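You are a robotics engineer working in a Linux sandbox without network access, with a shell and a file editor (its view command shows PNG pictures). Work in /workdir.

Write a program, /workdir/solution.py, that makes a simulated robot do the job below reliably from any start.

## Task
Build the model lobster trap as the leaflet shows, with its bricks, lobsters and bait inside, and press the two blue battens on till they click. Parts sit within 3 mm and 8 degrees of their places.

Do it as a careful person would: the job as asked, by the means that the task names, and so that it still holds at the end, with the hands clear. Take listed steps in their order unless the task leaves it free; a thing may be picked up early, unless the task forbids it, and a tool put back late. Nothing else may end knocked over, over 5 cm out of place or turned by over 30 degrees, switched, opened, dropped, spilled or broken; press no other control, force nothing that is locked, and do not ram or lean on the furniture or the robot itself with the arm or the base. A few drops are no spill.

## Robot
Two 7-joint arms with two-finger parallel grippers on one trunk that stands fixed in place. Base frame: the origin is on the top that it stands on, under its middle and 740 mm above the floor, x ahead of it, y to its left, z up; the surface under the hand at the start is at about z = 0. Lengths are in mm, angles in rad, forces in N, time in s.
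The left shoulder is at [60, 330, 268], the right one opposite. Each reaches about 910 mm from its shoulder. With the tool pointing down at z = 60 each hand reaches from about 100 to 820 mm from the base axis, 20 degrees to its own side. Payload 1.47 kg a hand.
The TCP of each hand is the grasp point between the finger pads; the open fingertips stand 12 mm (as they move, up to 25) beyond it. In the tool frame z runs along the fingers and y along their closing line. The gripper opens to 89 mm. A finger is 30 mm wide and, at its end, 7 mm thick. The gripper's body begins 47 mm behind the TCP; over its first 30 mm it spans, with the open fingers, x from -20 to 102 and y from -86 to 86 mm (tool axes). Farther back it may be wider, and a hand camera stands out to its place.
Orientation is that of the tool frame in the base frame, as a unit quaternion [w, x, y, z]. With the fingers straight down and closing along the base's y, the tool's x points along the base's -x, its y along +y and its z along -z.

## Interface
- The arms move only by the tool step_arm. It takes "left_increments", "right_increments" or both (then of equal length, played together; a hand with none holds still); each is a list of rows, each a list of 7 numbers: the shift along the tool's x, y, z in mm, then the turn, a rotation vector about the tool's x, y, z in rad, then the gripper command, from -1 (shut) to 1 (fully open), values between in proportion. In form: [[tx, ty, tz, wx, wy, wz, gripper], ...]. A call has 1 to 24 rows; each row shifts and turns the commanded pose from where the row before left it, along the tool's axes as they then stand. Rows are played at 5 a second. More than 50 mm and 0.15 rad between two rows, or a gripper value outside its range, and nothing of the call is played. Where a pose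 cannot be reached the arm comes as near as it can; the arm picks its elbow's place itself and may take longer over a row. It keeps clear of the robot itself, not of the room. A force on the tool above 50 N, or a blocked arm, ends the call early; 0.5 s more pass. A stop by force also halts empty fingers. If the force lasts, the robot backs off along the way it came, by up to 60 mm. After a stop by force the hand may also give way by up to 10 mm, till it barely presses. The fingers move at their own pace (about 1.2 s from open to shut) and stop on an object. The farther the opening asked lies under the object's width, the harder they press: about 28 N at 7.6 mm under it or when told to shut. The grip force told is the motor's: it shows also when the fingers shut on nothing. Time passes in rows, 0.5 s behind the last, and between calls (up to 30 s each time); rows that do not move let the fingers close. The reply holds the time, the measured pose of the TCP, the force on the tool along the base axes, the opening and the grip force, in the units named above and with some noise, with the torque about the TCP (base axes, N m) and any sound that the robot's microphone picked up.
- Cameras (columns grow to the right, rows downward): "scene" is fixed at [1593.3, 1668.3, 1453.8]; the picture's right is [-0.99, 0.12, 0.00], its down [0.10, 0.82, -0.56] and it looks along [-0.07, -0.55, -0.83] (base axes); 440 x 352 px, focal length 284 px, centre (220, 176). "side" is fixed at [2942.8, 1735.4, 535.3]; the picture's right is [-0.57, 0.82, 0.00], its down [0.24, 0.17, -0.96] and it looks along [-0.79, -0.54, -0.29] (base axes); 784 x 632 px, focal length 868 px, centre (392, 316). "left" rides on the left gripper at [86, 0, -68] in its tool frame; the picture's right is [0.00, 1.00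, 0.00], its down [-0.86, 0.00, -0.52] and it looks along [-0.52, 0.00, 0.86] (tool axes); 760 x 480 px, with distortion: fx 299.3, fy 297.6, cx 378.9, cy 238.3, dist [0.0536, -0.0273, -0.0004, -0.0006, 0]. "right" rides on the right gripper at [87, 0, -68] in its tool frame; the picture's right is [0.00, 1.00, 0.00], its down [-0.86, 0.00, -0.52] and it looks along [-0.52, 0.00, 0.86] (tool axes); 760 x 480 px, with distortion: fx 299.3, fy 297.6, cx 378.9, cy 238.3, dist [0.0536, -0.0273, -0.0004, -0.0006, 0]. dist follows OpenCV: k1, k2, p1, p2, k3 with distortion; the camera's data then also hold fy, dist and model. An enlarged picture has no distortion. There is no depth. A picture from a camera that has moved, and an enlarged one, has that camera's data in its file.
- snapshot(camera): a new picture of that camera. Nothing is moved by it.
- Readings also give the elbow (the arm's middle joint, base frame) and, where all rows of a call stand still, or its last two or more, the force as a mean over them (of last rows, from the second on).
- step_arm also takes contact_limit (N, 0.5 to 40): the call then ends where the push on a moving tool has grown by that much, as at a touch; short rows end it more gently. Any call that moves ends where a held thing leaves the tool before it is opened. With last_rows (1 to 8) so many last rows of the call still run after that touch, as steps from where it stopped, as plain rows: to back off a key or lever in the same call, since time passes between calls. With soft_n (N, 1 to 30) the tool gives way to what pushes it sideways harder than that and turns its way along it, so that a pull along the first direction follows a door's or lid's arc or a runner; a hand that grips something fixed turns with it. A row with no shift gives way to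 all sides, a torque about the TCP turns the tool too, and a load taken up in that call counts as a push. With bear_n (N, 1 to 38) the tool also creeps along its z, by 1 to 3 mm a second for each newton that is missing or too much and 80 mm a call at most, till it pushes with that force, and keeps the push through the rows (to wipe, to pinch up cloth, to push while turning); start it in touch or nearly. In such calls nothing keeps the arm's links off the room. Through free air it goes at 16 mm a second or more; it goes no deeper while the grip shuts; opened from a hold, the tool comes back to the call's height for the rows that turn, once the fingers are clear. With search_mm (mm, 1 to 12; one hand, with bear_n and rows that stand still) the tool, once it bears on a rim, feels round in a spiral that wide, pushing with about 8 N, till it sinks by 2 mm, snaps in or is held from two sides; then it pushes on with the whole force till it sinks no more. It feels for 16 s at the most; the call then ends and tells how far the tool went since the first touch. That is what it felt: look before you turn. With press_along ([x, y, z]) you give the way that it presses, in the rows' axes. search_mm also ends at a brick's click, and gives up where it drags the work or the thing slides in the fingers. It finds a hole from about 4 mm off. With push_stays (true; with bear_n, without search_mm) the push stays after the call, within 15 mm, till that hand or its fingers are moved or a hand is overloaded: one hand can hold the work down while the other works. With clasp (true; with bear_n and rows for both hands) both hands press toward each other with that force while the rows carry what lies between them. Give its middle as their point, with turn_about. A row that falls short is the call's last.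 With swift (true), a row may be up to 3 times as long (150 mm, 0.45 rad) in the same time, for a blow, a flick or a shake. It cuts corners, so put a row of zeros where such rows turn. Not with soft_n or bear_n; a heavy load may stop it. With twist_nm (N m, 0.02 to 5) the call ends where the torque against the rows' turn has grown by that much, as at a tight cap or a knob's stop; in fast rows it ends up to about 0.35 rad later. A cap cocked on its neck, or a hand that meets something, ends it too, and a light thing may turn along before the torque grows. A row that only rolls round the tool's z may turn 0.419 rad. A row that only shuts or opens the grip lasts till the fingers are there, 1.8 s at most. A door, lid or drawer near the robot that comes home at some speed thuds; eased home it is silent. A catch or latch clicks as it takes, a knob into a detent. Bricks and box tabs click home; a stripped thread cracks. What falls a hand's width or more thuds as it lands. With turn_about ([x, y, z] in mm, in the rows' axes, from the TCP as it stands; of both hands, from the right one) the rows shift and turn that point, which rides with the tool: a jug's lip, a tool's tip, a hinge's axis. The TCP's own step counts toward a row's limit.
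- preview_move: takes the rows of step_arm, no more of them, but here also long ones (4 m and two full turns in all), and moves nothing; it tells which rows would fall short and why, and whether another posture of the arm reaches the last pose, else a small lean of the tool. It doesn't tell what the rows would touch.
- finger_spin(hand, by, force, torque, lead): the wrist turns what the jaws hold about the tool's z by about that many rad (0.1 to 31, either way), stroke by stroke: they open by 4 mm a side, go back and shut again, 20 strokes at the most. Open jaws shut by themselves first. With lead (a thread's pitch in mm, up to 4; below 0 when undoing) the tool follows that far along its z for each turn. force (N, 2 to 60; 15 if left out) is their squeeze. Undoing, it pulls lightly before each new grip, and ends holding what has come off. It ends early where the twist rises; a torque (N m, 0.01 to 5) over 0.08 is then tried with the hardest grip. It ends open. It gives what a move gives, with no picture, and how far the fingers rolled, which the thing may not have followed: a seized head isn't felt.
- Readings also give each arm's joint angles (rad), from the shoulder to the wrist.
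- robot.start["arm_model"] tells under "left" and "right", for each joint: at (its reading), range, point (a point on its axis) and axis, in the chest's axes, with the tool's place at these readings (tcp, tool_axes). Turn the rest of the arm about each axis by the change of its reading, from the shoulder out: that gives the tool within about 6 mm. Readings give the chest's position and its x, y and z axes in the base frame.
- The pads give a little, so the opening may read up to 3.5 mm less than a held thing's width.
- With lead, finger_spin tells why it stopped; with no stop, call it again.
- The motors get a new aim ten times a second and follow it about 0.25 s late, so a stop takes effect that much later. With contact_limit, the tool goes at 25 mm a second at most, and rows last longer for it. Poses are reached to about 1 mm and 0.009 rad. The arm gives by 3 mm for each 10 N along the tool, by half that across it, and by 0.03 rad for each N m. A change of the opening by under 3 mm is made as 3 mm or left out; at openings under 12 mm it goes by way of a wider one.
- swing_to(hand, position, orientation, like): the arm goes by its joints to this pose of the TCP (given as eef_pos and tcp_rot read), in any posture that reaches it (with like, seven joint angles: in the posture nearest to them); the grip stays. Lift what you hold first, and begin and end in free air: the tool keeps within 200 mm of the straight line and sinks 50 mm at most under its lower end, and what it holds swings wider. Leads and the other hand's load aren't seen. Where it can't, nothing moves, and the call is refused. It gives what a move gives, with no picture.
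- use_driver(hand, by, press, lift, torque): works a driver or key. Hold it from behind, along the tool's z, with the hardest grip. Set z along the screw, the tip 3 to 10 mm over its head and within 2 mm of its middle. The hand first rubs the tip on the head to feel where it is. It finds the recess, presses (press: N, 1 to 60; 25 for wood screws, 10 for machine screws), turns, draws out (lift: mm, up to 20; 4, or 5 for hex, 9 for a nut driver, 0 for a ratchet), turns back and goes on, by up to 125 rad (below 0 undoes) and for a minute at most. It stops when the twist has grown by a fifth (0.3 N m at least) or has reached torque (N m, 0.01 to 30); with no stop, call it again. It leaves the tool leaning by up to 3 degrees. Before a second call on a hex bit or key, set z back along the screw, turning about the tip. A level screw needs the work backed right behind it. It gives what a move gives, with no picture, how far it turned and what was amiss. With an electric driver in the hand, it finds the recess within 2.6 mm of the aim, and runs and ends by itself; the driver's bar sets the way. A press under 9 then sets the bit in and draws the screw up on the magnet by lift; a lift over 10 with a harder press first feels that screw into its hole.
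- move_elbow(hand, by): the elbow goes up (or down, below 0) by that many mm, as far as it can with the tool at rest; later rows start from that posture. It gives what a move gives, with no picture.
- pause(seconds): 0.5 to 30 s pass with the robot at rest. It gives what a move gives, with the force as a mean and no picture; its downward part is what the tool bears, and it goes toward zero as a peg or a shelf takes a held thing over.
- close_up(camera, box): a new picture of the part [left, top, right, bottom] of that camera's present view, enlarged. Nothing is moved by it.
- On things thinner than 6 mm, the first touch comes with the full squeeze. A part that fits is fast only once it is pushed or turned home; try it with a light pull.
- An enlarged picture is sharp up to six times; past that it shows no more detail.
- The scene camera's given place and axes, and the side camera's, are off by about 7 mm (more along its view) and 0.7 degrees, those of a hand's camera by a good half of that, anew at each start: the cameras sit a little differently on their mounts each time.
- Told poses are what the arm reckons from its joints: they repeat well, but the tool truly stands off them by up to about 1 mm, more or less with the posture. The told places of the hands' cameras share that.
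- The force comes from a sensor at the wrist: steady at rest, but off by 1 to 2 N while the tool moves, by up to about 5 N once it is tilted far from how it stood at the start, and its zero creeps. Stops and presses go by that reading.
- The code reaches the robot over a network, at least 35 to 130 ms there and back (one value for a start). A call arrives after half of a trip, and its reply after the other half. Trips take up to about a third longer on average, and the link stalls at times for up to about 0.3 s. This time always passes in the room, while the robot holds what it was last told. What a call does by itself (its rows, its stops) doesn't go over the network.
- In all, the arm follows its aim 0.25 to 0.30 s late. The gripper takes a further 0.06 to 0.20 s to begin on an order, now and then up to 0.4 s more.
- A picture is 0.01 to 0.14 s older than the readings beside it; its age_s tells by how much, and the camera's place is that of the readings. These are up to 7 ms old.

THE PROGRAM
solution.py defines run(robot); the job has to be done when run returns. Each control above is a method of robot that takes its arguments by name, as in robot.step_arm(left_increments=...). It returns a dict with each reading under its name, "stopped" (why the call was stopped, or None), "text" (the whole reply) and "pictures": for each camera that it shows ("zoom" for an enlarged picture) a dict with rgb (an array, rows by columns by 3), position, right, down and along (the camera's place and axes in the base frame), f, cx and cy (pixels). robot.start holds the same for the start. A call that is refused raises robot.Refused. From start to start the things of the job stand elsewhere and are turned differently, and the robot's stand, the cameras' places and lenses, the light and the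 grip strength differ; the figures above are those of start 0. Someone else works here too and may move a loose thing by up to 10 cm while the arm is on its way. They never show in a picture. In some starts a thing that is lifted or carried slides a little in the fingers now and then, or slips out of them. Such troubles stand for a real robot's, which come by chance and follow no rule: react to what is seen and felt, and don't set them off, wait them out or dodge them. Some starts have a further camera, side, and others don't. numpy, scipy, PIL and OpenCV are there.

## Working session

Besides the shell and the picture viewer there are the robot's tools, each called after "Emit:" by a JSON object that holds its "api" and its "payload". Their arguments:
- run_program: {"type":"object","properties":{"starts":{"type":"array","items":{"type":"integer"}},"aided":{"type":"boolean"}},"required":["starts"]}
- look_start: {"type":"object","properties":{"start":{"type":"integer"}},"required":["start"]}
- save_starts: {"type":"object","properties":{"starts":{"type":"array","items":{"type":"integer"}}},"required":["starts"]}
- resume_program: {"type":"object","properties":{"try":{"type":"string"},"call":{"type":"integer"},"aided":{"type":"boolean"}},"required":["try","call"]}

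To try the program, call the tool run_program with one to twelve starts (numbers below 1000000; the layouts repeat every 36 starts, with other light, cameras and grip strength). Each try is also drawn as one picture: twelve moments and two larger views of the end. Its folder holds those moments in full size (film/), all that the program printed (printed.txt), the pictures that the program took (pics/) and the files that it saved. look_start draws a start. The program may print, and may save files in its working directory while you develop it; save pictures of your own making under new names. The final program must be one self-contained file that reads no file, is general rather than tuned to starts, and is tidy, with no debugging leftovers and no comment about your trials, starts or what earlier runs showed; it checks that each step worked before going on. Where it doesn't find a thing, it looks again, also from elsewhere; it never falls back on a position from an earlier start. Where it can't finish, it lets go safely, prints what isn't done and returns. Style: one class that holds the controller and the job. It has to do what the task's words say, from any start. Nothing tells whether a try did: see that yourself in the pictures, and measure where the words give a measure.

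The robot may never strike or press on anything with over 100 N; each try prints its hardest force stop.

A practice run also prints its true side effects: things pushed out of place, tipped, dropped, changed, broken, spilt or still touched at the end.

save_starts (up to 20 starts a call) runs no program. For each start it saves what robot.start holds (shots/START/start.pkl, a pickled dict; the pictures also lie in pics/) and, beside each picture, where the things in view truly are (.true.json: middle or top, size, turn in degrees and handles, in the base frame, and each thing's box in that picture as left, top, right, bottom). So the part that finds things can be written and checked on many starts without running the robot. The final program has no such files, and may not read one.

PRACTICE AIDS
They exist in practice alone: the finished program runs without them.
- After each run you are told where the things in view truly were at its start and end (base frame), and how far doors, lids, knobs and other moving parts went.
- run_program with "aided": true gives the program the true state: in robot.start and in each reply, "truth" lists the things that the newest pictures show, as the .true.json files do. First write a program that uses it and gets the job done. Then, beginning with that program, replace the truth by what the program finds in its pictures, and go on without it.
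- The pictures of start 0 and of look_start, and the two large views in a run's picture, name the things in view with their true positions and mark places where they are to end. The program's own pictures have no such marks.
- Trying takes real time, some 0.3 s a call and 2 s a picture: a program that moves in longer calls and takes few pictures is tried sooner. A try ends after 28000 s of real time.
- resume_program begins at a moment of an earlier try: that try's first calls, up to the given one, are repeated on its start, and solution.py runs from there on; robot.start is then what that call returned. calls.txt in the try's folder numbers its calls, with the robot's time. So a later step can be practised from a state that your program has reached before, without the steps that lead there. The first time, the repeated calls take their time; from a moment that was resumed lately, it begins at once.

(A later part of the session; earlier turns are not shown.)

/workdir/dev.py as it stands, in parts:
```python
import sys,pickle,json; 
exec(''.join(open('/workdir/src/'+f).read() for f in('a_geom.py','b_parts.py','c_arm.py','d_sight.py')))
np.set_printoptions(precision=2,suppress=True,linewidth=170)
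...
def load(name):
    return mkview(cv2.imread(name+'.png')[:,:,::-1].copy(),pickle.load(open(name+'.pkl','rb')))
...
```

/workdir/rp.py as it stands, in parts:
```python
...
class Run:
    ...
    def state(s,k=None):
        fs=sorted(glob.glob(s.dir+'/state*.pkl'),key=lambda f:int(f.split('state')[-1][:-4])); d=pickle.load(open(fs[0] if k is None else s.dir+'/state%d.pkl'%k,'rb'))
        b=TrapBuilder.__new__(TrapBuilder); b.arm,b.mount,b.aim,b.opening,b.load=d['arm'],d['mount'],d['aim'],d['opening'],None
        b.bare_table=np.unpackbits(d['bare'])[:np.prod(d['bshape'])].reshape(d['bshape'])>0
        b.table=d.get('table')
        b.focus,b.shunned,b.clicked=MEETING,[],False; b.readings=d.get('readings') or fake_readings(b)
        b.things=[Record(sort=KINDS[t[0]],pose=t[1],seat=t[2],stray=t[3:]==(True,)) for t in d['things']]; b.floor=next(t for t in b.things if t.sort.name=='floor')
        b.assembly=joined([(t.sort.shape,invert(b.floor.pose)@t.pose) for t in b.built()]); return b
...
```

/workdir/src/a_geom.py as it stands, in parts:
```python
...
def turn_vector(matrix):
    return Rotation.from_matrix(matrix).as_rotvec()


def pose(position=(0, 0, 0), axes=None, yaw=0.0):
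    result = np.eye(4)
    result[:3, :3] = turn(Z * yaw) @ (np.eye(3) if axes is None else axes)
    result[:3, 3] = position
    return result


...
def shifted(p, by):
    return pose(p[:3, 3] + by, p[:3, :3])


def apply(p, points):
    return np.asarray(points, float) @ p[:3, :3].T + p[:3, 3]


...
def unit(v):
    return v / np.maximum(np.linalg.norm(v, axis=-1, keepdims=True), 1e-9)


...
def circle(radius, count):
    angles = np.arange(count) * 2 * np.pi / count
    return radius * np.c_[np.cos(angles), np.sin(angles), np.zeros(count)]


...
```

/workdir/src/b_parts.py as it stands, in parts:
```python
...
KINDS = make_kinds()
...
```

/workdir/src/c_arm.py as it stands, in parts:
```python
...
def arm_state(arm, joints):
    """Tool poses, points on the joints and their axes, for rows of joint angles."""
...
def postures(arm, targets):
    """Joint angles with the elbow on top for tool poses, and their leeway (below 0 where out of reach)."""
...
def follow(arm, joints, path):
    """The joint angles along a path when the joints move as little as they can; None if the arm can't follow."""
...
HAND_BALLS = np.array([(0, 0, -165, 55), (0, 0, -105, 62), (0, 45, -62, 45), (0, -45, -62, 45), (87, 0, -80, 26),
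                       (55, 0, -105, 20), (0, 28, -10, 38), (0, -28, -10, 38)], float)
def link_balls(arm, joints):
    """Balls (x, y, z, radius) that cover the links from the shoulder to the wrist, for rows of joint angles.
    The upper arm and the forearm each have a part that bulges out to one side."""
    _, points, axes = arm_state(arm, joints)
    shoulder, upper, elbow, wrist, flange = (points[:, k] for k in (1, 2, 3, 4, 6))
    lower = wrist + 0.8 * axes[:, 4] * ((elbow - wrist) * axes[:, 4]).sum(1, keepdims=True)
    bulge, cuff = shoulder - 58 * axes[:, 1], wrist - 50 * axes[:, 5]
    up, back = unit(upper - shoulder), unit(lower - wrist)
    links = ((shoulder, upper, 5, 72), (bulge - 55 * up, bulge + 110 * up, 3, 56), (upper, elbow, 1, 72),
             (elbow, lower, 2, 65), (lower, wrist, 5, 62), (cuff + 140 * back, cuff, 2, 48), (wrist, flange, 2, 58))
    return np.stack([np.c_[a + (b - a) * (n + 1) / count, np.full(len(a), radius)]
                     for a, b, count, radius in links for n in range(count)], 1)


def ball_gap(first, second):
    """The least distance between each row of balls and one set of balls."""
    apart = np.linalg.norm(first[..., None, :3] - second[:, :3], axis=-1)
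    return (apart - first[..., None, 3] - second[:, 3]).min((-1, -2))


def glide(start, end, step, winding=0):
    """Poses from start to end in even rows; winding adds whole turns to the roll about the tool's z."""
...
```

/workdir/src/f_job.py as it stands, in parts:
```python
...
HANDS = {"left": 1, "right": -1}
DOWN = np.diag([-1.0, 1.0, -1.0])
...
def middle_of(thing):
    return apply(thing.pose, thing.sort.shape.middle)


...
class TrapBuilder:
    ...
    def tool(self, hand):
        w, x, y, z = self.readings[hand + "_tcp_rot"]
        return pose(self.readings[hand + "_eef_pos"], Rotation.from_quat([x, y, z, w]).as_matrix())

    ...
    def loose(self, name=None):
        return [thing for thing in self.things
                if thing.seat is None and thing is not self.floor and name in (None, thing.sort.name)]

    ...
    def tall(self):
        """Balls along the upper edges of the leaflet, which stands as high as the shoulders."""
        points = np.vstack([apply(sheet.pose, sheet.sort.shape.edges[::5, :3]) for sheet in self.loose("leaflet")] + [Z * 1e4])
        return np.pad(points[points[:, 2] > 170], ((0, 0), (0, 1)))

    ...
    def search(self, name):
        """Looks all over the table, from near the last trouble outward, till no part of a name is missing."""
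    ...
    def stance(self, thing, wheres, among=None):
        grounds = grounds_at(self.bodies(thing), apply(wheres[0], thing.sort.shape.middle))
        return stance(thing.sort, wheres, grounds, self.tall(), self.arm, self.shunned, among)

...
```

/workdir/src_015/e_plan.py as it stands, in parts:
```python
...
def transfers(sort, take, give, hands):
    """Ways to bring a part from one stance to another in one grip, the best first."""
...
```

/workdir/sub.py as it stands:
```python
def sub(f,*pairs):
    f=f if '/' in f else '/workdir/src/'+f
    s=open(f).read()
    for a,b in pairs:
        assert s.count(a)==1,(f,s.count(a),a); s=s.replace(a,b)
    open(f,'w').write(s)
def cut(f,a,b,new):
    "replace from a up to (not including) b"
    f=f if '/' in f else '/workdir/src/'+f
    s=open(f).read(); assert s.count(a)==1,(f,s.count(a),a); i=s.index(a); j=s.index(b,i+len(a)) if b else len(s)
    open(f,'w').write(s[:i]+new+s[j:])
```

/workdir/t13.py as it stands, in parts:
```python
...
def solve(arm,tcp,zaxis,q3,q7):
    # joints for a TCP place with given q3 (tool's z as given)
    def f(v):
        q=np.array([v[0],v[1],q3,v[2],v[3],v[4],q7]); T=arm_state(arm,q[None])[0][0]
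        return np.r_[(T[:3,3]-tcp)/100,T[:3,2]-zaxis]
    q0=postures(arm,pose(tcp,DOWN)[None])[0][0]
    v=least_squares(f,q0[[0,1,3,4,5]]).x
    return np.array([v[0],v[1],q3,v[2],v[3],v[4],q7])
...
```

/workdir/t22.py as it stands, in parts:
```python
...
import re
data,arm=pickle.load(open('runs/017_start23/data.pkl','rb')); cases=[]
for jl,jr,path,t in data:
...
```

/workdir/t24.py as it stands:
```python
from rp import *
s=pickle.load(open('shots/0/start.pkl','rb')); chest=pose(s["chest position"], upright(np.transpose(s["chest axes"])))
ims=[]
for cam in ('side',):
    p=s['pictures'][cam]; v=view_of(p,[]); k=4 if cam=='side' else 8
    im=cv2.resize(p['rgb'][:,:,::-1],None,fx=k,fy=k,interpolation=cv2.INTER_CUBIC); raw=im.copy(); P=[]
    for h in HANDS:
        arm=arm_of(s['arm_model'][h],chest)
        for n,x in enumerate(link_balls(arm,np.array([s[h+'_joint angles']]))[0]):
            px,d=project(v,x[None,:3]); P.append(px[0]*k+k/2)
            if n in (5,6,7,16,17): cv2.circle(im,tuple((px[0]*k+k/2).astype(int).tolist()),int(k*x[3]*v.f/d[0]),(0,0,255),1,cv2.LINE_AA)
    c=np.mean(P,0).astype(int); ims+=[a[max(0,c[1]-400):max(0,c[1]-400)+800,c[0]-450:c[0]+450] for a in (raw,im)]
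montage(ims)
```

View /workdir/v/a.png

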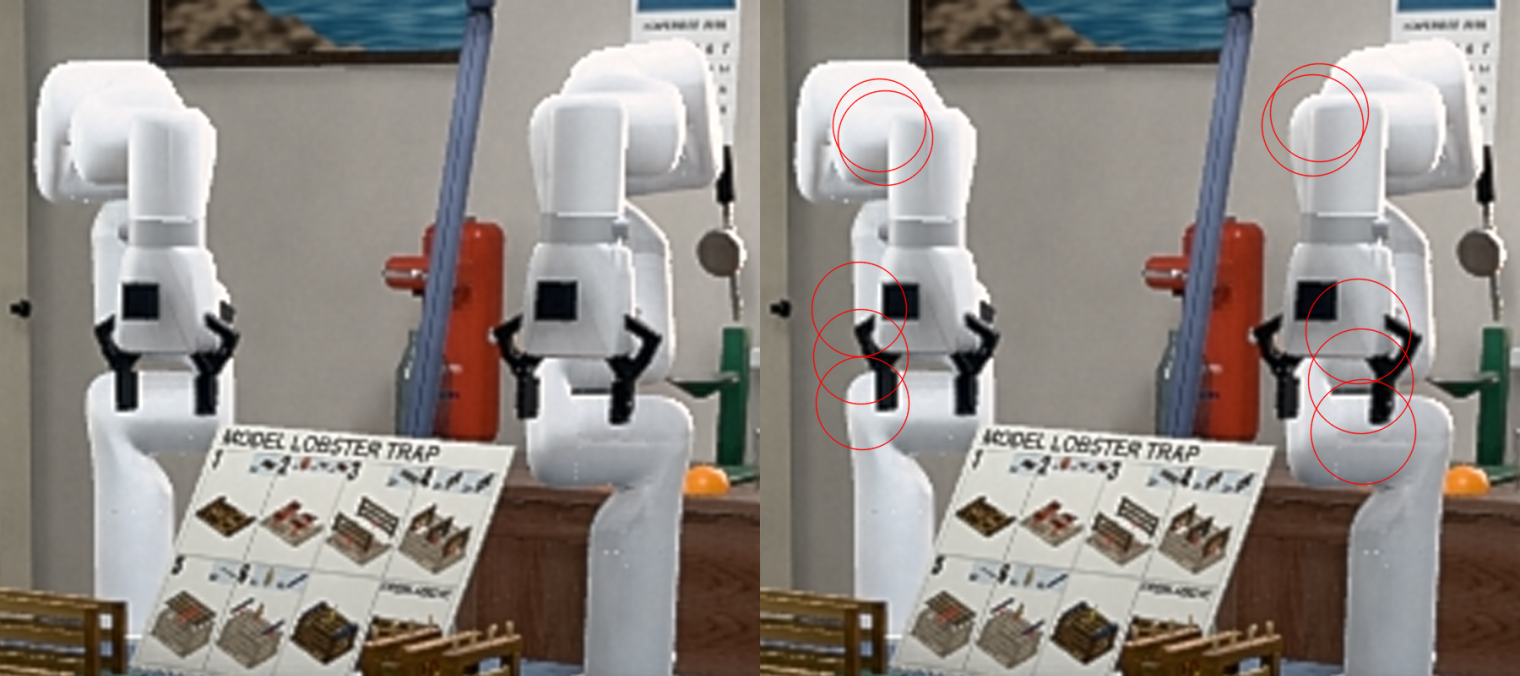

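```bash
cd /workdir && python - <<'E'
from sub import *
sub('c_arm.py',("    bulge, cuff = shoulder - 58 * axes[:, 1], wrist - 50 * axes[:, 5]\n","    inward = -np.sign(arm.points[0, 1]) * axes\n    bulge, cuff = shoulder + 58 * inward[:, 1], wrist + 50 * inward[:, 5]\n"),
("a part that bulges out to one side","a part that bulges toward the other arm"))
E
python t24.py; cat > t25.py <<'E'
from rp import *
import re
data,arm=pickle.load(open('runs/017_start23/data.pkl','rb')); cases=[]
COL=np.array([(60,330,z,60) for z in range(20,290,40)],float)
def balls(a,j):
    tools,_,_=arm_state(a,j[None]); return np.vstack([link_balls(a,j[None])[0],np.c_[apply(tools[0],HAND_BALLS[:,:3]),HAND_BALLS[:,3]]])
for jl,jr,path,t in data:
    m=re.search(r'row (\d+): ([^;)]*)',t)
    if not m or int(m[1])<2: print('--',t[:90].replace('\n',' ')); continue
    k=int(m[1])-1; start=arm_state(arm['right'],jr[None])[0][0]; J=follow(arm['right'],jr,glide(start,path[0],30)+path[1:k+1])
    if J is None: continue
    j=(J[-1]+J[-2])/2; A,B=balls(arm['right'],j),balls(arm['left'],jl)
    G=np.linalg.norm(A[:,None,:3]-B[:,:3],axis=2)-A[:,None,3]-B[:,3]
    print(jl[:2],path[k][:3,3],m[2][-22:],'gap %.0f'%G.min(),np.unravel_index(G.argmin(),G.shape)[0].item(),np.unravel_index(G.argmin(),G.shape)[1].item(),'col %.0f'%ball_gap(A[None],COL)[0])
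E
python t25.py | cut -c1-150 | head -70
```

```text
[-0.52 -0.33] [144.71 182.61  45.  ] uld meet the other arm gap 20 20 5 col 27
[-0.52 -0.33] [149.69 173.94 100.  ] uld meet the other arm gap 14 19 5 col 38
[-0.52 -0.33] [154.67 165.27 165.  ] uld meet the other arm gap 2 23 5 col 47
[-0.52 -0.33] [154.67 165.27 220.  ] uld meet the other arm gap -6 23 5 col 49
[-0.52 -0.33] [154.67 165.27 300.  ] uld meet the other arm gap -4 23 7 col 77
[-0.52 -0.33] [114.81 234.63  45.  ]  meet the robot's body gap 23 20 5 col -16
[-0.52 -0.33] [124.78 217.29 100.  ] uld meet the other arm gap 9 21 5 col 3
[-0.52 -0.33] [139.73 191.28 165.  ] uld meet the other arm gap -6 23 5 col 30
[-0.52 -0.33] [149.69 173.94 220.  ] uld meet the other arm gap -1 23 5 col 50
[-0.52 -0.33] [149.69 173.94 300.  ] uld meet the other arm gap -8 23 7 col 69
[-0.52 -0.33] [134.74 199.95  45.  ] uld meet the other arm gap -5 17 5 col 0
[-0.52 -0.33] [134.74 199.95 100.  ] uld meet the other arm gap -3 19 5 col 1
[-0.52 -0.33] [149.69 173.94 165.  ] uld meet the other arm gap -9 23 5 col 30
[-0.52 -0.33] [159.66 156.6  220.  ] uld meet the other arm gap -3 23 5 col 50
[-0.52 -0.33] [159.66 156.6  300.  ] uld meet the other arm gap 7 23 6 col 76
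[-1.52 -0.34] [129.76 208.62  45.  ] uld meet the other arm gap 25 20 5 col -3
[-1.52 -0.34] [139.73 191.28 100.  ] uld meet the other arm gap 25 20 6 col 18
[-1.52 -0.34] [139.73 191.28 165.  ] uld meet the other arm gap 4 20 7 col 17
[-1.52 -0.34] [144.71 182.61 220.  ] uld meet the other arm gap 3 19 7 col 29
[-1.52 -0.34] [149.69 173.94 300.  ] uld meet the other arm gap -11 23 7 col 68
[-2.25 -0.32] [124.78 217.29  45.  ]  meet the robot's body gap 36 20 0 col -12
[-2.25 -0.32] [119.79 225.96 100.  ] uld meet the other arm gap -5 20 0 col -21
[-2.25 -0.32] [129.76 208.62 165.  ] uld meet the other arm gap -8 20 1 col -3
[-2.25 -0.32] [134.74 199.95 220.  ] uld meet the other arm gap -15 20 2 col 9
[-2.25 -0.32] [139.73 191.28 300.  ] uld meet the other arm gap -31 20 3 col 49
[-0.48  0.32] [144.71 182.61  45.  ] uld meet the other arm gap 20 20 5 col 27
[-0.48  0.32] [149.69 173.94 100.  ] uld meet the other arm gap 14 19 5 col 38
[-0.48  0.32] [149.69 173.94 165.  ] uld meet the other arm gap -7 23 5 col 37
[-0.48  0.32] [154.67 165.27 220.  ] uld meet the other arm gap -6 23 5 col 49
[-0.48  0.32] [149.69 173.94 300.  ] uld meet the other arm gap -7 23 7 col 68
[-1.53  0.33] [124.78 217.29  45.  ]  meet the robot's body gap 18 20 5 col -12
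[-1.53  0.33] [119.79 225.96 100.  ] uld meet the other arm gap -6 19 5 col -21
[-1.53  0.33] [124.78 217.29 165.  ] uld meet the other arm gap -6 23 5 col -12
[-1.53  0.33] [119.79 225.96 220.  ] uld meet the other arm gap -21 23 5 col -20
[-1.53  0.33] [109.83 243.3  300.  ] uld meet the other arm gap -28 23 0 col -5
[-0.55 -0.33] [144.71 182.61  45.  ] uld meet the other arm gap 20 20 5 col 53
[-0.55 -0.33] [144.71 182.61 100.  ] uld meet the other arm gap 4 19 5 col 54
[-0.55 -0.33] [154.67 165.27 165.  ] uld meet the other arm gap 19 21 5 col 73
[-0.55 -0.33] [154.67 165.27 220.  ] uld meet the other arm gap 20 21 6 col 84
[-0.55 -0.33] [144.71 182.61 300.  ] uld meet the other arm gap 7 21 7 col 79
[-0.55 -0.33] [199.52  87.24  45.  ] uld meet the other arm gap 60 20 5 col 95
[-0.55 -0.33] [204.5   78.57 100.  ] uld meet the other arm gap 53 20 5 col 105
[-0.55 -0.33] [194.54  95.91 165.  ] uld meet the other arm gap 30 20 6 col 91
[-0.55 -0.33] [184.57 113.25 220.  ] uld meet the other arm gap 10 20 7 col 90
[-0.55 -0.33] [174.61 130.59 300.  ] uld meet the other arm gap 9 19 7 col 107
[-0.55 -0.33] [109.83 243.3   45.  ]  meet the robot's body gap 35 17 6 col 8
[-0.55 -0.33] [114.81 234.63 100.  ] uld meet the other arm gap 13 21 5 col 18
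[-0.55 -0.33] [129.76 208.62 165.  ] uld meet the other arm gap 19 21 5 col 47
[-0.55 -0.33] [129.76 208.62 220.  ] uld meet the other arm gap 3 27 5 col 47
[-0.55 -0.33] [139.73 191.28 300.  ] uld meet the other arm gap 20 27 6 col 74
[-1.51 -0.34] [129.76 208.62  45.  ] uld meet the other arm gap 25 20 5 col 23
[-1.51 -0.34] [139.73 191.28 100.  ] uld meet the other arm gap 25 20 6 col 44
[-1.51 -0.34] [139.73 191.28 165.  ] uld meet the other arm gap 4 20 7 col 43
[-1.51 -0.34] [149.69 173.94 220.  ] uld meet the other arm gap 12 19 7 col 74
[-1.51 -0.34] [149.69 173.94 300.  ] uld meet the other arm gap 3 20 3 col 89
[-2.26 -0.32] [114.81 234.63  45.  ]  meet the robot's body gap 22 20 0 col -7
[-2.26 -0.32] [119.79 225.96 100.  ] uld meet the other arm gap -5 20 0 col 4
[-2.26 -0.32] [129.76 208.62 165.  ] uld meet the other arm gap -7 20 1 col 23
[-2.26 -0.32] [129.76 208.62 220.  ] uld meet the other arm gap -23 20 2 col 37
[-2.26 -0.32] [139.73 191.28 300.  ] uld meet the other arm gap -30 20 3 col 70
[-0.51  0.31] [144.71 182.61  45.  ] uld meet the other arm gap 20 20 5 col 53
[-0.51  0.31] [144.71 182.61 100.  ] uld meet the other arm gap 4 19 5 col 54
[-0.51  0.31] [154.67 165.27 165.  ] uld meet the other arm gap 19 21 5 col 73
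[-0.51  0.31] [154.67 165.27 220.  ] uld meet the other arm gap 20 21 6 col 84
[-0.51  0.31] [144.71 182.61 300.  ] uld meet the other arm gap 5 23 7 col 79
[-1.53  0.33] [114.81 234.63  45.  ] uld meet the other arm gap 2 20 5 col -7
[-1.53  0.33] [119.79 225.96 100.  ] uld meet the other arm gap -7 19 5 col 4
[-1.53  0.33] [124.78 217.29 165.  ] uld meet the other arm gap -3 21 5 col 13
[-1.53  0.33] [114.81 234.63 220.  ] uld meet the other arm gap -27 23 5 col 9
[-1.53  0.33] [109.83 243.3  300.  ] uld meet the other arm gap -12 27 5 col 15
```

View /workdir/v/a.png

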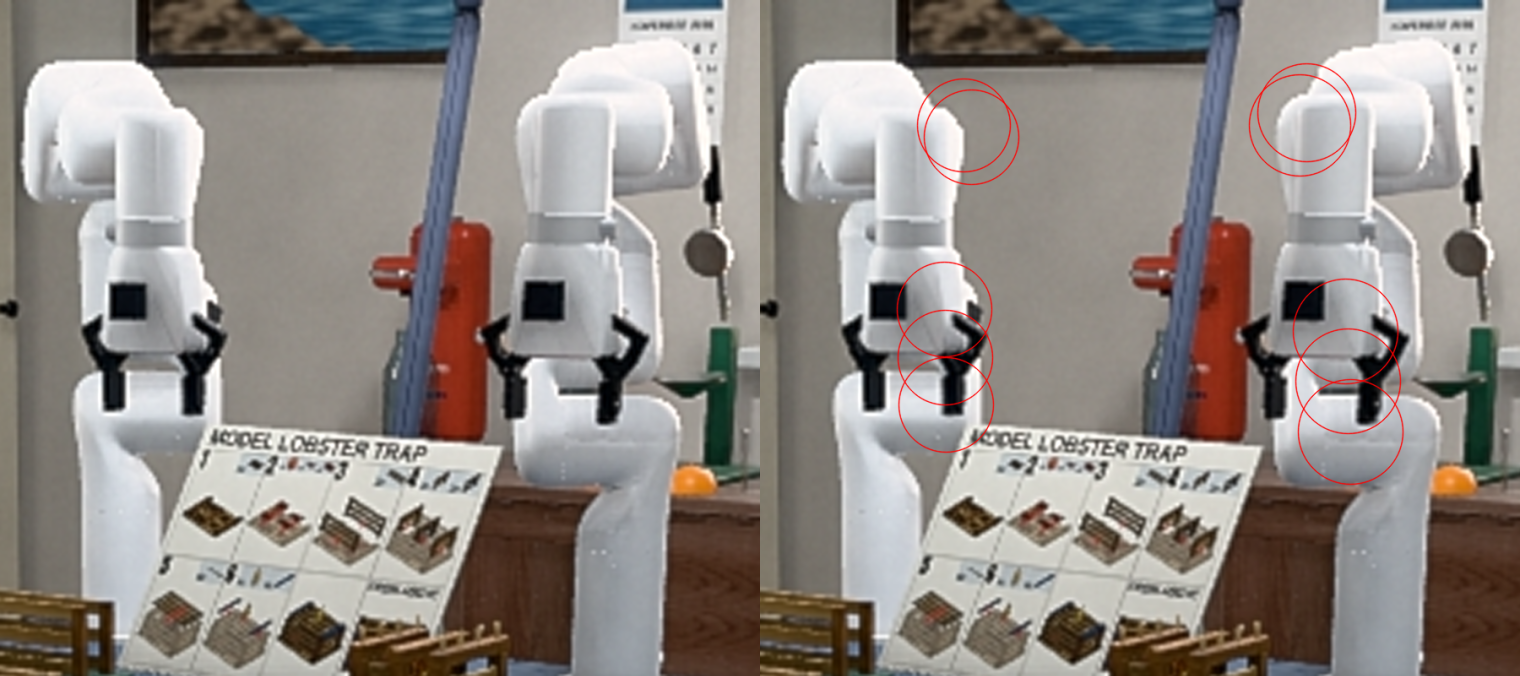

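```bash
cd /workdir && cat t_plan.py; ls runs/015_start23/state* runs/015_start3/state* | tr '\n' ' '; cat > t26.py <<'E'
from rp import *
for run in ('015_start3','015_start23'):
    b=Run(run).state()
    for t in b.loose('batten')+b.loose('buoy')+b.loose('brick')+b.loose('bead')+b.loose('leaflet')+b.loose('tray')+[b.floor]: print(run,t.sort.name,middle_of(t),t.pose[:3,0])
E
python t26.py; python - <<'E'
import json,glob,numpy as np
for s in range(36):
    T={}
    for f in glob.glob(f'/workdir/shots/{s}/pics/*.true.json'):
        d=json.load(open(f)); d=d if isinstance(d,list) else d.get('things',d)
        for t in d: T[t['name']]=t.get('centre') or t.get('middle') or t.get('top')
    out=[(n,np.round(c).tolist(),round(np.hypot(c[0]-60,abs(c[1])-330))) for n,c in T.items() if c and np.hypot(c[0]-60,abs(c[1])-330)<270]
    if out: print(s,out)
E
```

```text
from rp import *
def show(b,name,k=0):
    sort=KINDS[name]; t0=time.process_time()
    try: thing,plans,final=b.choose(sort,b.floor.pose@sort.seats[k])
    except Setback as e: print(name,'SETBACK',e,'%.1fs'%(time.process_time()-t0)); return
    for p in plans: print(name,p.hand,round(p.cost,2),p.width,p.opening,middle_of(thing).round(),'z',p.tool[:3,2],'to',apply(p.goal,sort.shape.middle).round(),'z',(p.goal@p.hold)[:3,2],final,'%.1fs'%(time.process_time()-t0))
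    return thing,plans,final
if __name__=='__main__':
    b=Run(sys.argv[1]).state(int(sys.argv[2]))
    for t in b.things: print(t.sort.name,middle_of(t).round(),t.pose[:3,2],t.pose[:3,0],t.seat is not None)
    show(b,sys.argv[3],int(sys.argv[4]) if len(sys.argv)>4 else 0)
runs/015_start23/state120.pkl runs/015_start23/state134.pkl runs/015_start23/state157.pkl runs/015_start23/state179.pkl runs/015_start23/state204.pkl runs/015_start23/state225.pkl runs/015_start23/state247.pkl runs/015_start23/state269.pkl runs/015_start23/state291.pkl runs/015_start23/state315.pkl runs/015_start23/state335.pkl runs/015_start23/state355.pkl runs/015_start23/state376.pkl runs/015_start23/state401.pkl runs/015_start23/state414.pkl runs/015_start23/state455.pkl runs/015_start23/state466.pkl runs/015_start23/state48.pkl runs/015_start23/state481.pkl runs/015_start23/state493.pkl runs/015_start23/state508.pkl runs/015_start23/state520.pkl runs/015_start23/state535.pkl runs/015_start23/state546.pkl runs/015_start23/state561.pkl runs/015_start23/state573.pkl runs/015_start23/state74.pkl runs/015_start23/state97.pkl runs/015_start3/state106.pkl runs/015_start3/state133.pkl runs/015_start3/state156.pkl runs/015_start3/state198.pkl runs/015_start3/state220.pkl runs/015_start3/state248.pkl runs/015_start3/state272.pkl runs/015_start3/state295.pkl runs/015_start3/state317.pkl runs/015_start3/state338.pkl runs/015_start3/state361.pkl runs/015_start3/state384.pkl runs/015_start3/state415.pkl runs/015_start3/state439.pkl runs/015_start3/state461.pkl runs/015_start3/state473.pkl runs/015_start3/state488.pkl runs/015_start3/state50.pkl runs/015_start3/state557.pkl runs/015_start3/state617.pkl runs/015_start3/state631.pkl runs/015_start3/state646.pkl runs/015_start3/state657.pkl runs/015_start3/state672.pkl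 runs/015_start3/state684.pkl runs/015_start3/state699.pkl runs/015_start3/state711.pkl runs/015_start3/state726.pkl runs/015_start3/state737.pkl runs/015_start3/state78.pkl 015_start3 batten [119.61 211.6   23.05] [ 0.71  0.71 -0.  ]
015_start3 batten [155.16 176.19  24.03] [ 0.71  0.71 -0.  ]
015_start3 buoy [204.75 310.43  50.81] [ 1. -0.  0.]
015_start3 brick [285.88 222.1   26.39] [-0.71  0.71 -0.  ]
015_start3 brick [412.35 314.26   9.99] [-0.71  0.71  0.01]
015_start3 bead [240.23 275.33  29.78] [1. 0. 0.]
015_start3 leaflet [ 292.14 -309.91  135.46] [ 0.64  0.76 -0.  ]
015_start3 tray [250.85 200.86   8.51] [ 0.71  0.71 -0.01]
015_start3 tray [ 687.11 -208.91    8.65] [ 0.74  0.67 -0.  ]
015_start3 floor [440.71 -24.26  23.  ] [-0.8   0.61  0.  ]
015_start23 batten [120.15 212.52  23.32] [0.71 0.71 0.  ]
015_start23 batten [155.73 177.06  23.35] [0.71 0.71 0.  ]
015_start23 buoy [205.27 311.51  51.68] [ 1. -0.  0.]
015_start23 brick [286.83 223.22  26.65] [-0.71  0.71 -0.  ]
015_start23 brick [359.75 127.64  26.66] [-0.58  0.82 -0.  ]
015_start23 bead [240.82 276.33  31.92] [ 1.  0. -0.]
015_start23 leaflet [ 278.75 -295.59  135.09] [ 0.73  0.68 -0.  ]
015_start23 tray [251.91 201.82   8.85] [0.71 0.71 0.  ]
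015_start23 tray [ 669.55 -202.2     8.91] [ 0.61  0.79 -0.  ]
015_start23 floor [461.33   7.49  23.  ] [-0.63 -0.77  0.  ]
3 [('end frame', [198.0, 134.0, 61.0], 240), ('ballast brick', [286.0, 223.0, 27.0], 250), ('toy lobster', [307.0, 308.0, 21.0], 248), ('bait bead', [240.0, 276.0, 32.0], 188), ('model buoy', [205.0, 311.0, 53.0], 146)]
23 [('end frame', [198.0, 134.0, 61.0], 240), ('ballast brick', [286.0, 223.0, 27.0], 250), ('toy lobster', [307.0, 308.0, 21.0], 248), ('bait bead', [240.0, 276.0, 32.0], 188), ('model buoy', [205.0, 311.0, 53.0], 146)]
```

```bash
cd /workdir && cat > t27.py <<'E'
from rp import *
R=Run('015_start23'); b=R.state(455); sort=KINDS['batten']
print([(t.sort.name,middle_of(t).round()) for t in b.loose()])
COL=np.array([(60,330,z,60) for z in range(20,290,40)],float)
parks={n:postures(b.arm['left'],pose(p,DOWN)[None])[0] for n,p in dict(park=(380,520,380),side=(60,720,380),far=(60,850,300),mid=(250,750,330),back=(-100,800,300)).items()}
print({n:j[0,:2] for n,j in parks.items()})
for thing in b.loose('batten'):
  for seat in sort.seats[:1]:
    give=b.stance(thing,[b.floor.pose@seat]); take=b.stance(thing,[thing.pose],give); rows=[]
    for p in transfers(sort,take,give,HANDS):
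        st=np.array([shifted(p.tool,Z*z) for z in (0,60,130,170)]); J=postures(b.arm[p.hand],st)[0]; B=b.balls(p.hand,J)
        rows.append([p.hand=='left',p.cost,*p.tool[:3,3],*p.tool[:3,2],*p.tool[:2,0],ball_gap(B,COL).min()]+[ball_gap(B,b.balls('left',j)[0]).min() for j in parks.values()])
    rows=np.array(rows); print(middle_of(thing),len(rows),rows[:,0].sum())
    best=-1e9
    for r in rows[rows[:,0]==0]:
        if r[11]>best+4: best=r[11]; print(np.round(r,2).tolist())
E
python t27.py
```

```text
[('leaflet', array([ 279., -296.,  135.])), ('batten', array([120., 213.,  24.])), ('tray', array([251., 202.,   9.])), ('tray', array([ 670., -202.,    9.]))]
{'park': array([-0.54, -0.34]), 'side': array([-1.57, -0.28]), 'far': array([-1.57,  0.14]), 'mid': array([-1.15, -0.06]), 'back': array([-1.9 ,  0.06])}Traceback (most recent call last):
  File "/workdir/t27.py", line 13, in <module>
    rows=np.array(rows); print(middle_of(thing),len(rows),rows[:,0].sum())
                                                          ~~~~^^^^^
IndexError: too many indices for array: array is 1-dimensional, but 2 were indexed
```

```bash
cd /workdir && cat > t28.py <<'E'
from rp import *
for run in ('015_start23','015_start3','015_start6','014_start2','014_start22'):
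    try: b=Run(run).state()
    except Exception as e: print(run,e); continue
    T=b.tall(); print(run,T[T[:,2]>262][[0,-1],:3].round().tolist(), 'leaflet', b.loose('leaflet')[0].pose[:3,3], b.loose('leaflet')[0].pose[:2,0])
    for h in HANDS:
        print(' ',h)
        for p in [(120,212,30),(156,177,30),(300,100,30),(460,0,30),(460,0,130),(600,0,30),(670,-200,40),(750,-100,40),(560,570,20),(380,-520,380),(380,520,380)]:
            J,room=postures(b.arm[h],pose(p,DOWN,1.0)[None]); B=link_balls(b.arm[h],J)[0]
            G=(np.linalg.norm(B[:,None,:3]-T[:,:3],axis=2).min(1)-B[:,3])
            if G.min()<35 and room[0]>0: print('    ',p,J[0,:2],'gap %.0f'%G.min(),G.argmin(),'old %.0f'%np.delete(G,[5,6,7]).min())
E
ls runs | tr '\n' ' '; python t28.py
```

```text
003_start0 004_start3 005_start0 006_start0 007_start0 007_start4 008_start0 012_start0 012_start1 012_start10 012_start11 012_start2 012_start5 012_start6 012_start8 013_start23 013_start3 014_start0 014_start2 014_start22 014_start23 014_start3 014_start5 014_start7 014_start8 014_start9 015_start1 015_start10 015_start11 015_start12 015_start23 015_start3 015_start4 015_start6 015_start9 016_start23 017_start23 018_start6 015_start23 [[382.0, -486.0, 268.0], [0.0, 0.0, 10000.0]] leaflet [ 349.47 -230.2    -0.04] [0.73 0.68]
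  left
  right
     (600, 0, 30) [0.55 0.79] gap 20 1 old 20
     (670, -200, 40) [0.21 0.74] gap 19 6 old 29
     (380, -520, 380) [-0.54 -0.34] gap 14 5 old 70
015_start3 [[418.0, -487.0, 267.0], [0.0, 0.0, 10000.0]] leaflet [ 353.89 -236.11    0.27] [0.64 0.76]
  left
  right
     (120, 212, 30) [1.46 0.53] gap 23 0 old 23
     (156, 177, 30) [1.38 0.45] gap 26 0 old 26
     (460, 0, 30) [0.69 0.46] gap 24 0 old 24
     (460, 0, 130) [0.69 0.27] gap 35 0 old 35
     (600, 0, 30) [0.55 0.79] gap 5 0 old 5
     (670, -200, 40) [0.21 0.74] gap 1 6 old 14
     (380, -520, 380) [-0.54 -0.34] gap -6 5 old 50
015_start6 [[167.0, -63.0, 268.0], [0.0, 0.0, 10000.0]] leaflet [326.42 140.82   1.33] [ 1.   -0.04]
  left
     (300, 100, 30) [ 0.76 -0.01] gap -8 17 old -8
     (600, 0, 30) [0.55 0.79] gap 18 0 old 18
     (560, 570, 20) [-0.45  0.58] gap 21 6 old 29
     (380, 520, 380) [-0.54 -0.34] gap 30 5 old 72
  right
     (120, 212, 30) [1.46 0.53] gap -3 15 old -3
     (156, 177, 30) [1.38 0.46] gap -32 15 old -32
014_start2 [[104.0, -244.0, 268.0], [0.0, 0.0, 10000.0]] leaflet [279.85 -52.89   1.6 ] [ 0.99 -0.12]
  left
     (300, 100, 30) [ 0.76 -0.01] gap 18 17 old 18
  right
     (120, 212, 30) [1.46 0.53] gap -28 15 old -28
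     (156, 177, 30) [1.38 0.45] gap -51 15 old -51
     (460, 0, 30) [0.69 0.46] gap 17 0 old 17
     (460, 0, 130) [0.69 0.27] gap 26 0 old 26
     (600, 0, 30) [0.55 0.79] gap -1 6 old 4
     (670, -200, 40) [0.21 0.74] gap -9 6 old 16
     (380, -520, 380) [-0.54 -0.34] gap -17 5 old 38
014_start22 [[112.0, -164.0, 267.0], [0.0, 0.0, 10000.0]] leaflet [279.86  34.74   0.94] [ 1.   -0.08]
  left
     (300, 100, 30) [ 0.76 -0.01] gap 31 17 old 31
     (460, 0, 30) [0.69 0.46] gap 27 0 old 27
     (600, 0, 30) [0.55 0.79] gap 9 0 old 9
     (560, 570, 20) [-0.45  0.58] gap 4 5 old 42
     (380, 520, 380) [-0.54 -0.34] gap 1 5 old 57
  right
     (120, 212, 30) [1.46 0.53] gap -42 15 old -42
     (156, 177, 30) [1.38 0.45] gap -47 15 old -47
```

```bash
cd /workdir && ls runs/015_start6 | grep -v state | grep -v truth; cat lg.sh; grep -n -i "blocked\|lean\|touch.*arm" runs/015_start6/log.txt | cut -c1-330 | head -8; echo; grep -A2 "park right" runs/014_start2/log.txt | grep '>' | cut -c1-200 | head; grep -c -i blocked runs/*/log.txt
```

```text
calls.txt
film
film.png
fits.pkl
log.txt
pics
printed.txt
solution.py
lg () 
{ 
    awk -v a=$2 -v b=$3 '$1>=a && $1<=b' runs/$1/log.txt | grep -v "#[0-9]" | sed 's/  */ /g; s/^\([0-9]*\) [0-9]* [0-9]* [0-9]*/\1/; s/ e \[[^]]*\] F \[[^]]*\]//' | cut -c1-${4:-170}
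}
645:372 720 72 1285     > step l 24  [570.3 579.6 157.4] e [-0.8 -1.1  0.5] F [0.3 0.4 0.2] g 39.7 q3 0.28 q7 -2.27 L24 the left upper arm leant on something, up to 6 N
651:377 730 73 1301     > step l 19 8 [571.  580.6  67. ] e [-0.8 -1.  -1.8] F [0.4 0.5 0.4] g 39.7 q3 0.27 q7 -2.34 L20 the left upper arm leant on something, up to 28 N
653:379 731 73 1304     > step l 2 8 [569.8 577.8  60.7] e [ 0.8 -0.1  0.2] F [0.5 0.4 0.3] g 39.7 q3 0.27 q7 -2.35 L20 the left upper arm leant on something, up to 26 N
654:380 734 73 1308     > step l 10 8 [570.5 579.5  34.5] e [ 3.4 -0.7 -4.8] F [0.3 0.3 0.1] g 39.7 q3 0.26 q7 -2.37 L18 the left upper arm leant on something, up to 53 N | hardest press of base, trunk or arm so far: 53 N | stops so far: 1 | stopped in row 10 (left hand): the arm was blocked (upper arm on something outside); the
657:381 737 73 1311   > step l 12  [570.5 579.1 165.9] e [-0.2 -0.   0.8] F [0.3 0.4 0.1] g 39.7 q3 0.30 q7 -2.25 L25 the left upper arm leant on something, up to 44 N | hardest press of base, trunk or arm so far: 53 N | stops so far: 1
677:393 762 74 1344     > step l 2 8 [569.  579.1  60. ] e [ 0.2  0.2 -0.2] F [0.3 0.2 0.4] g 39.7 q3 -0.10 q7 0.67 L11 the left upper arm leant on something, up to 6 N | hardest press of base, trunk or arm so far: 53 N | stops so far: 1
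678:394 764 74 1348     > step l 10 8 [569.6 579.7  30.7] e [-1.   0.8 -2.2] F [0.2 0.3 0.3] g 39.7 q3 -0.09 q7 0.64 L7 the left upper arm leant on something, up to 25 N | hardest press of base, trunk or arm so far: 53 N | stops so far: 1
679:395 766 74 1351     > step l 1  [569.2 579.5  30.3] e [-0.8  0.4 -1.7] F [0.3 0.3 0.5] g 29.6 q3 -0.09 q7 0.64 L7 the left upper arm leant on something, up to 25 N | hardest press of base, trunk or arm so far: 53 N | stops so far: 1

22 52 1 77    > step r 14  [ 380.2 -520.5  379.9] e [-0.5  0.2  0.1] F [-0.2  0.1  0.3] g 88.8 q3 -0.34 q7 -1.99 
229 507 74 944      > step r 18  [ 379.9 -520.4  380.2] e [-0.3  0.3 -0.2] F [-0.8 -0.5  0.1] g 12.8 q3 -0.44 q7 -0.90 
230 513 74 951     > step l 24  [408. 150. 159.] e [-21.5  19.5  -6.6] F [ 0.8  0.2 -0.3] g 25.6 q3 -0.35 q7 0.09 
467 888 96 1797    > step r 17  [ 380.3 -520.3  380.7] e [ 0.1 -0.4 -0.7] F [-1.  -0.3 -0.3] g 88.4 q3 -0.19 q7 1.62 
runs/012_start0/log.txt:0
runs/012_start1/log.txt:0
runs/012_start10/log.txt:0
runs/012_start11/log.txt:0
runs/012_start2/log.txt:0
runs/012_start5/log.txt:0
runs/012_start6/log.txt:0
runs/012_start8/log.txt:0
runs/013_start23/log.txt:0
runs/013_start3/log.txt:0
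runs/014_start0/log.txt:0
runs/014_start2/log.txt:0
runs/014_start22/log.txt:0
runs/014_start23/log.txt:0
runs/014_start3/log.txt:0
runs/014_start5/log.txt:0
runs/014_start7/log.txt:0
runs/014_start8/log.txt:0
runs/014_start9/log.txt:0
runs/015_start1/log.txt:0
runs/015_start10/log.txt:0
runs/015_start11/log.txt:0
runs/015_start12/log.txt:0
runs/015_start23/log.txt:0
runs/015_start3/log.txt:0
runs/015_start4/log.txt:0
runs/015_start6/log.txt:1
runs/015_start9/log.txt:0
runs/016_start23/log.txt:0
runs/017_start23/log.txt:0
```

```bash
cd /workdir && grep -c "leant" runs/*/log.txt | grep -v ":0"; grep "leant" runs/014_*/log.txt runs/012_*/log.txt runs/013_*/log.txt runs/015_start{1,3,4,9,10,11,12,23}/log.txt | cut -c1-260 | head; sed -n '654p' runs/015_start6/log.txt | cut -c150-700; head -c 1500 runs/015_start6/calls.txt; cat > t29.py <<'E'
from rp import *
import os
for d in sorted(glob.glob('runs/01[45]*')):
    R=Run(d[5:]); fs=sorted(glob.glob(R.dir+'/state*.pkl'),key=lambda f:int(f.split('state')[-1][:-4]))
    if not fs: continue
    out=[]
    for f in (fs[0],fs[-1]):
        b=R.state(int(f.split('state')[-1][:-4])); L=b.loose('leaflet')[0].pose
        c=apply(L,[(-152,-210,270),(-152,210,270)]); out.append(c[:,:2].round().tolist())
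    S=np.array([(60,-330),(60,330)]); e=np.linspace(c[0],c[1],100)[:,:2]
    print(d[5:],*out,np.linalg.norm(e[:,None]-S,axis=2).min(0).round())
E
python t29.py
```

```text
runs/012_start11/log.txt:2
runs/013_start3/log.txt:1
runs/014_start2/log.txt:2
runs/014_start3/log.txt:11
runs/015_start6/log.txt:9
runs/014_start2/log.txt:165 379 59 711        > step r 10  [655.6 -83.2 232.8] e [-1.6 -0.8  1.2] F [-0.6 -0.1  0.1] g 88.8 q3 0.67 q7 -2.25 the right upper arm leant on something, up to 10 N
runs/014_start2/log.txt:166 380 59 714        > move r 0 13.74111813725574 [655.3 -82.7 233.8] e [-1.  -0.4  0.3] F [-0.6 -0.4  0.1] g 88.8 q3 0.34 q7 -2.34 the right upper arm leant on something, up to 11 N
runs/014_start3/log.txt:38 105 14 158    > step r 9  [665.7 -91.  293.3] e [-0.2 -0.6  0.3] F [0.1 0.4 0.8] g 88.8 q3 0.49 q7 -1.29 the right upper arm leant on something, up to 9 N
runs/014_start3/log.txt:367 801 98 1484     > step r 20 8 [ 732.  -169.8   68.9] e [ 0.1 -0.7 -0.5] F [0.3 0.3 0.2] g 28.4 q3 0.16 q7 1.13 the right upper arm leant on something, up to 19 N
runs/014_start3/log.txt:369 802 98 1488     > step r 2 8 [ 730.9 -169.6   62.4] e [-0.8  0.1 -0. ] F [0.  0.2 0. ] g 28.4 q3 0.16 q7 1.14 the right upper arm leant on something, up to 18 N
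runs/014_start3/log.txt:370 803 98 1490     > step r 3 8 [ 731.2 -170.8   53.5] e [ 0.3  0.7 -1.1] F [ 0.1  0.2 -0.2] g 28.4 q3 0.16 q7 1.13 the right upper arm leant on something, up to 22 N
runs/014_start3/log.txt:371 805 98 1493     > step r 1  [ 732.2 -171.2   53.1] e [ 1.3  0.2 -0.7] F [0.1 0.2 0.1] g 18.1 q3 0.15 q7 1.13 the right upper arm leant on something, up to 29 N
runs/014_start3/log.txt:372 808 98 1499     > step r 11  [ 731.4 -171.2  166.7] e [0.7 0.8 0.4] F [ 0.1  0.3 -0.2] g 18.1 q3 0.15 q7 1.11 the right upper arm leant on something, up to 28 N
runs/014_start3/log.txt:392 842 100 1574     > step r 2 8 [ 750.7 -122.7   66.2] e [ 0.2 -0.1 -0.5] F [-0.9 -0.6 -1.7] g 28.4 q3 0.05 q7 1.62 the right upper arm leant on something, up to 5 N
runs/014_start3/log.txt:393 843 100 1577     > step r 5 8 [ 751.3 -123.5   52. ] e [ 1.5 -0.1 -0.8] F [-1.  -0.4 -1.9] g 28.4 q3 0.05 q7 1.63 the right upper arm leant on something, up to 16 N
thing, up to 53 N | hardest press of base, trunk or arm so far: 53 N | stops so far: 1 | stopped in row 10 (left hand): the arm was blocked (upper arm on something outside); the commanded pose is now the measured one
1 2.1 s step_arm
2 4.9 s step_arm
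3 11.4 s swing_to
4 18.0 s swing_to
5 19.8 s step_arm
6 19.8 s close_up
7 23.7 s step_arm
8 23.7 s close_up
9 27.8 s step_arm
10 27.8 s close_up
11 31.9 s step_arm
12 31.9 s close_up
13 35.4 s step_arm
14 37.2 s step_arm
15 37.2 s close_up
16 41.1 s step_arm
17 41.1 s close_up
18 45.2 s step_arm
19 45.2 s close_up
20 49.3 s step_arm
21 49.3 s close_up
22 52.8 s step_arm
23 65.6 s step_arm
24 65.7 s close_up
25 71.1 s step_arm
26 72.1 s step_arm
27 72.2 s close_up
28 76.4 s step_arm
29 77.6 s move_elbow
30 82.6 s step_arm
31 82.7 s close_up
32 88.2 s step_arm
33 89.2 s step_arm
34 89.2 s close_up
35 93.3 s step_arm
36 93.3 s close_up
37 98.2 s step_arm
38 98.2 s close_up
39 102.5 s step_arm
40 102.5 s close_up
41 106.2 s step_arm
42 106.3 s close_up
43 111.1 s step_arm
44 111.2 s close_up
45 115.4 s step_arm
46 115.5 s close_up
47 144.8 s step_arm
48 150.3 s step_arm
49 151.4 s step_arm
50 152.3 s move_elbow
51 152.4 s close_up
52 156.1 s step_arm
53 156.1 s close_up
54 157.2 s step_arm
55 159.6 s step_arm
56 161.0 s step_arm
57 164.1 s step_arm
58 168.9 s step_arm
59 169.1 s close_up
60 169.2 s close_up
61 173.5 s step_arm
62 173.6 s close_up
63 173.6 s close_up
64 175.1 s step_arm
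65 179.5 s step_arm
66 180.7 s step_arm
67 183.9 s step_arm
68 184.0 s close_up
69 184.1 s close_up
70 188.6 s step_arm
71 189.5 s move_elbow
72 192.2 s step_arm
73 193.2 s move_elbow
74 193.3 s close_up
75 198.0 s step_arm
76 198.1 s close_up
77 199.1 s step_arm
7014_start0 [[106.0, -170.0], [171.0, 245.0]] [[106.0, -170.0], [171.0, 245.0]] [167. 139.]Traceback (most recent call last):
  File "/workdir/t29.py", line 8, in <module>
    b=R.state(int(f.split('state')[-1][:-4])); L=b.loose('leaflet')[0].pose
                                                 ~~~~~~~~~~~~~~~~~~^^^
IndexError: list index out of range
```

```bash
cd /workdir && cat > t30.py <<'E'
"leaflet edge in the upper arm's own axes at every look, with the contact force"
from rp import *
import re,os
def ik(arm,tool,q3):
    j=postures(arm,tool[None])[0][0]
    for q in np.linspace(0,q3,6):
        j[2]=q; free=[0,1,3,4,5,6]
        for _ in range(8):
            (t,),(p,),(a,)=arm_state(arm,j[None]); miss=np.r_[(tool-t)[:3,3]/300,turn_vector(tool[:3,:3]@t[:3,:3].T)]
            s=np.c_[np.cross(a,t[:3,3]-p)/300,a][free]; j[free]+=s@np.linalg.solve(s.T@s+1e-4*np.eye(6),miss)
    return j,np.abs(miss).max()
out=[]
for d in sorted(glob.glob('runs/01[2345]*')):
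    if not glob.glob(d+'/state*.pkl'): continue
    R=Run(d[5:]); b=R.state()
    if not b.loose('leaflet'): continue
    L=b.loose('leaflet')[0].pose; E=apply(L,np.linspace((-152,-210,270),(-152,210,270),140))
    looks=[int(l.split()[0]) for l in open(d+'/calls.txt') if 'close_up' in l]
    last={}; ev=[]
    for l in open(d+'/log.txt'):
        m=re.search(r'^(\d+) .*> (step|move|swin) ([lr]) .*q3 (\S+) q7',l)
        if m: f=re.search(r'upper arm leant on something, up to (\d+)',l); ev.append((int(m[1]),m[3],float(m[4]),int(f[1]) if f else 0))
    if len(looks)!=len(R.meta): print(d,len(looks),len(R.meta)); continue
    seen=set()
    for n,c in enumerate(looks):
        for k,h in enumerate(HANDS):
            prev=[e for e in ev if e[0]<c and e[1]==h[0]]
            if not prev or prev[-1][0] in seen or abs(prev[-1][2])>1: continue
            seen.add(prev[-1][0]); j,err=ik(b.arm[h],R.meta[n].blockers[k][1],prev[-1][2])
            if err>.01: continue
            _,(p,),(a,)=arm_state(b.arm[h],j[None]); up=unit(p[2]-p[1]); inn=-HANDS[h]*a[1]; fw=np.cross(a[1],up)
            loc=(E-p[1])@np.c_[fw,inn,up]
            out.append((d[5:],c,h,j,prev[-1][3],loc))
pickle.dump(out,open('v/contacts.pkl','wb')); print(len(out))
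for o in out:
    if o[4]:
        k=np.hypot(o[5][:,0],o[5][:,1]).argmin(); print(o[:3],o[3][:3],o[4],o[5][k],o[5][[0,-1]].round().tolist())
E
python t30.py
```

```text
2532
('014_start2', 167, 'right') [0.21 0.85 0.34] 11 [37.07 75.85 46.57] [[37.0, 76.0, 47.0], [125.0, 474.0, 147.0]]
('014_start3', 39, 'right') [0.07 0.72 0.49] 9 [73.69 55.22 68.91] [[258.0, -183.0, 230.0], [31.0, 110.0, 32.0]]
('014_start3', 368, 'right') [0.15 0.98 0.16] 19 [ 63.55  31.59 100.29] [[182.0, -209.0, 276.0], [27.0, 106.0, 46.0]]
('015_start6', 378, 'left') [-0.85  0.97  0.27] 28 [54.75 73.06 83.39] [[-131.0, 337.0, -186.0], [55.0, 73.0, 83.0]]
```

```bash
cd /workdir && cat > t31.py <<'E'
import pickle,numpy as np,cv2
out=pickle.load(open('v/contacts.pkl','rb'))
bands=[(-90,-30),(-30,10),(10,40),(40,70),(70,100),(100,140)]; ims=[]
for lo,hi in bands:
    im=np.full((480,500,3),255,np.uint8); P=lambda f,i:(int(250+1.6*i),int(380-2*f*.8))
    for g in range(-150,200,50): cv2.line(im,P(-100,g),P(250,g),(225,225,225)); cv2.line(im,P(g,-200),P(g,200),(225,225,225))
    cv2.circle(im,P(0,0),int(72*1.6),(0,160,0)); cv2.circle(im,P(0,58),int(56*1.6),(0,160,0))
    for force in (0,1):
        for o in out:
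            if bool(o[4])==force:
                for f,i,u in o[5]:
                    if lo<=u<hi and abs(f)<250 and abs(i)<200: cv2.circle(im,P(f,i),2 if force else 1,(0,0,255) if force else (120,60,0),-1)
    cv2.putText(im,'up %d..%d'%(lo,hi),(5,470),0,.7,(0,0,0),2); ims.append(im)
cv2.imwrite('v/a.png',np.vstack([np.hstack(ims[:3]),np.hstack(ims[3:])]))
E
python t31.py
```

```text
(no output)
```

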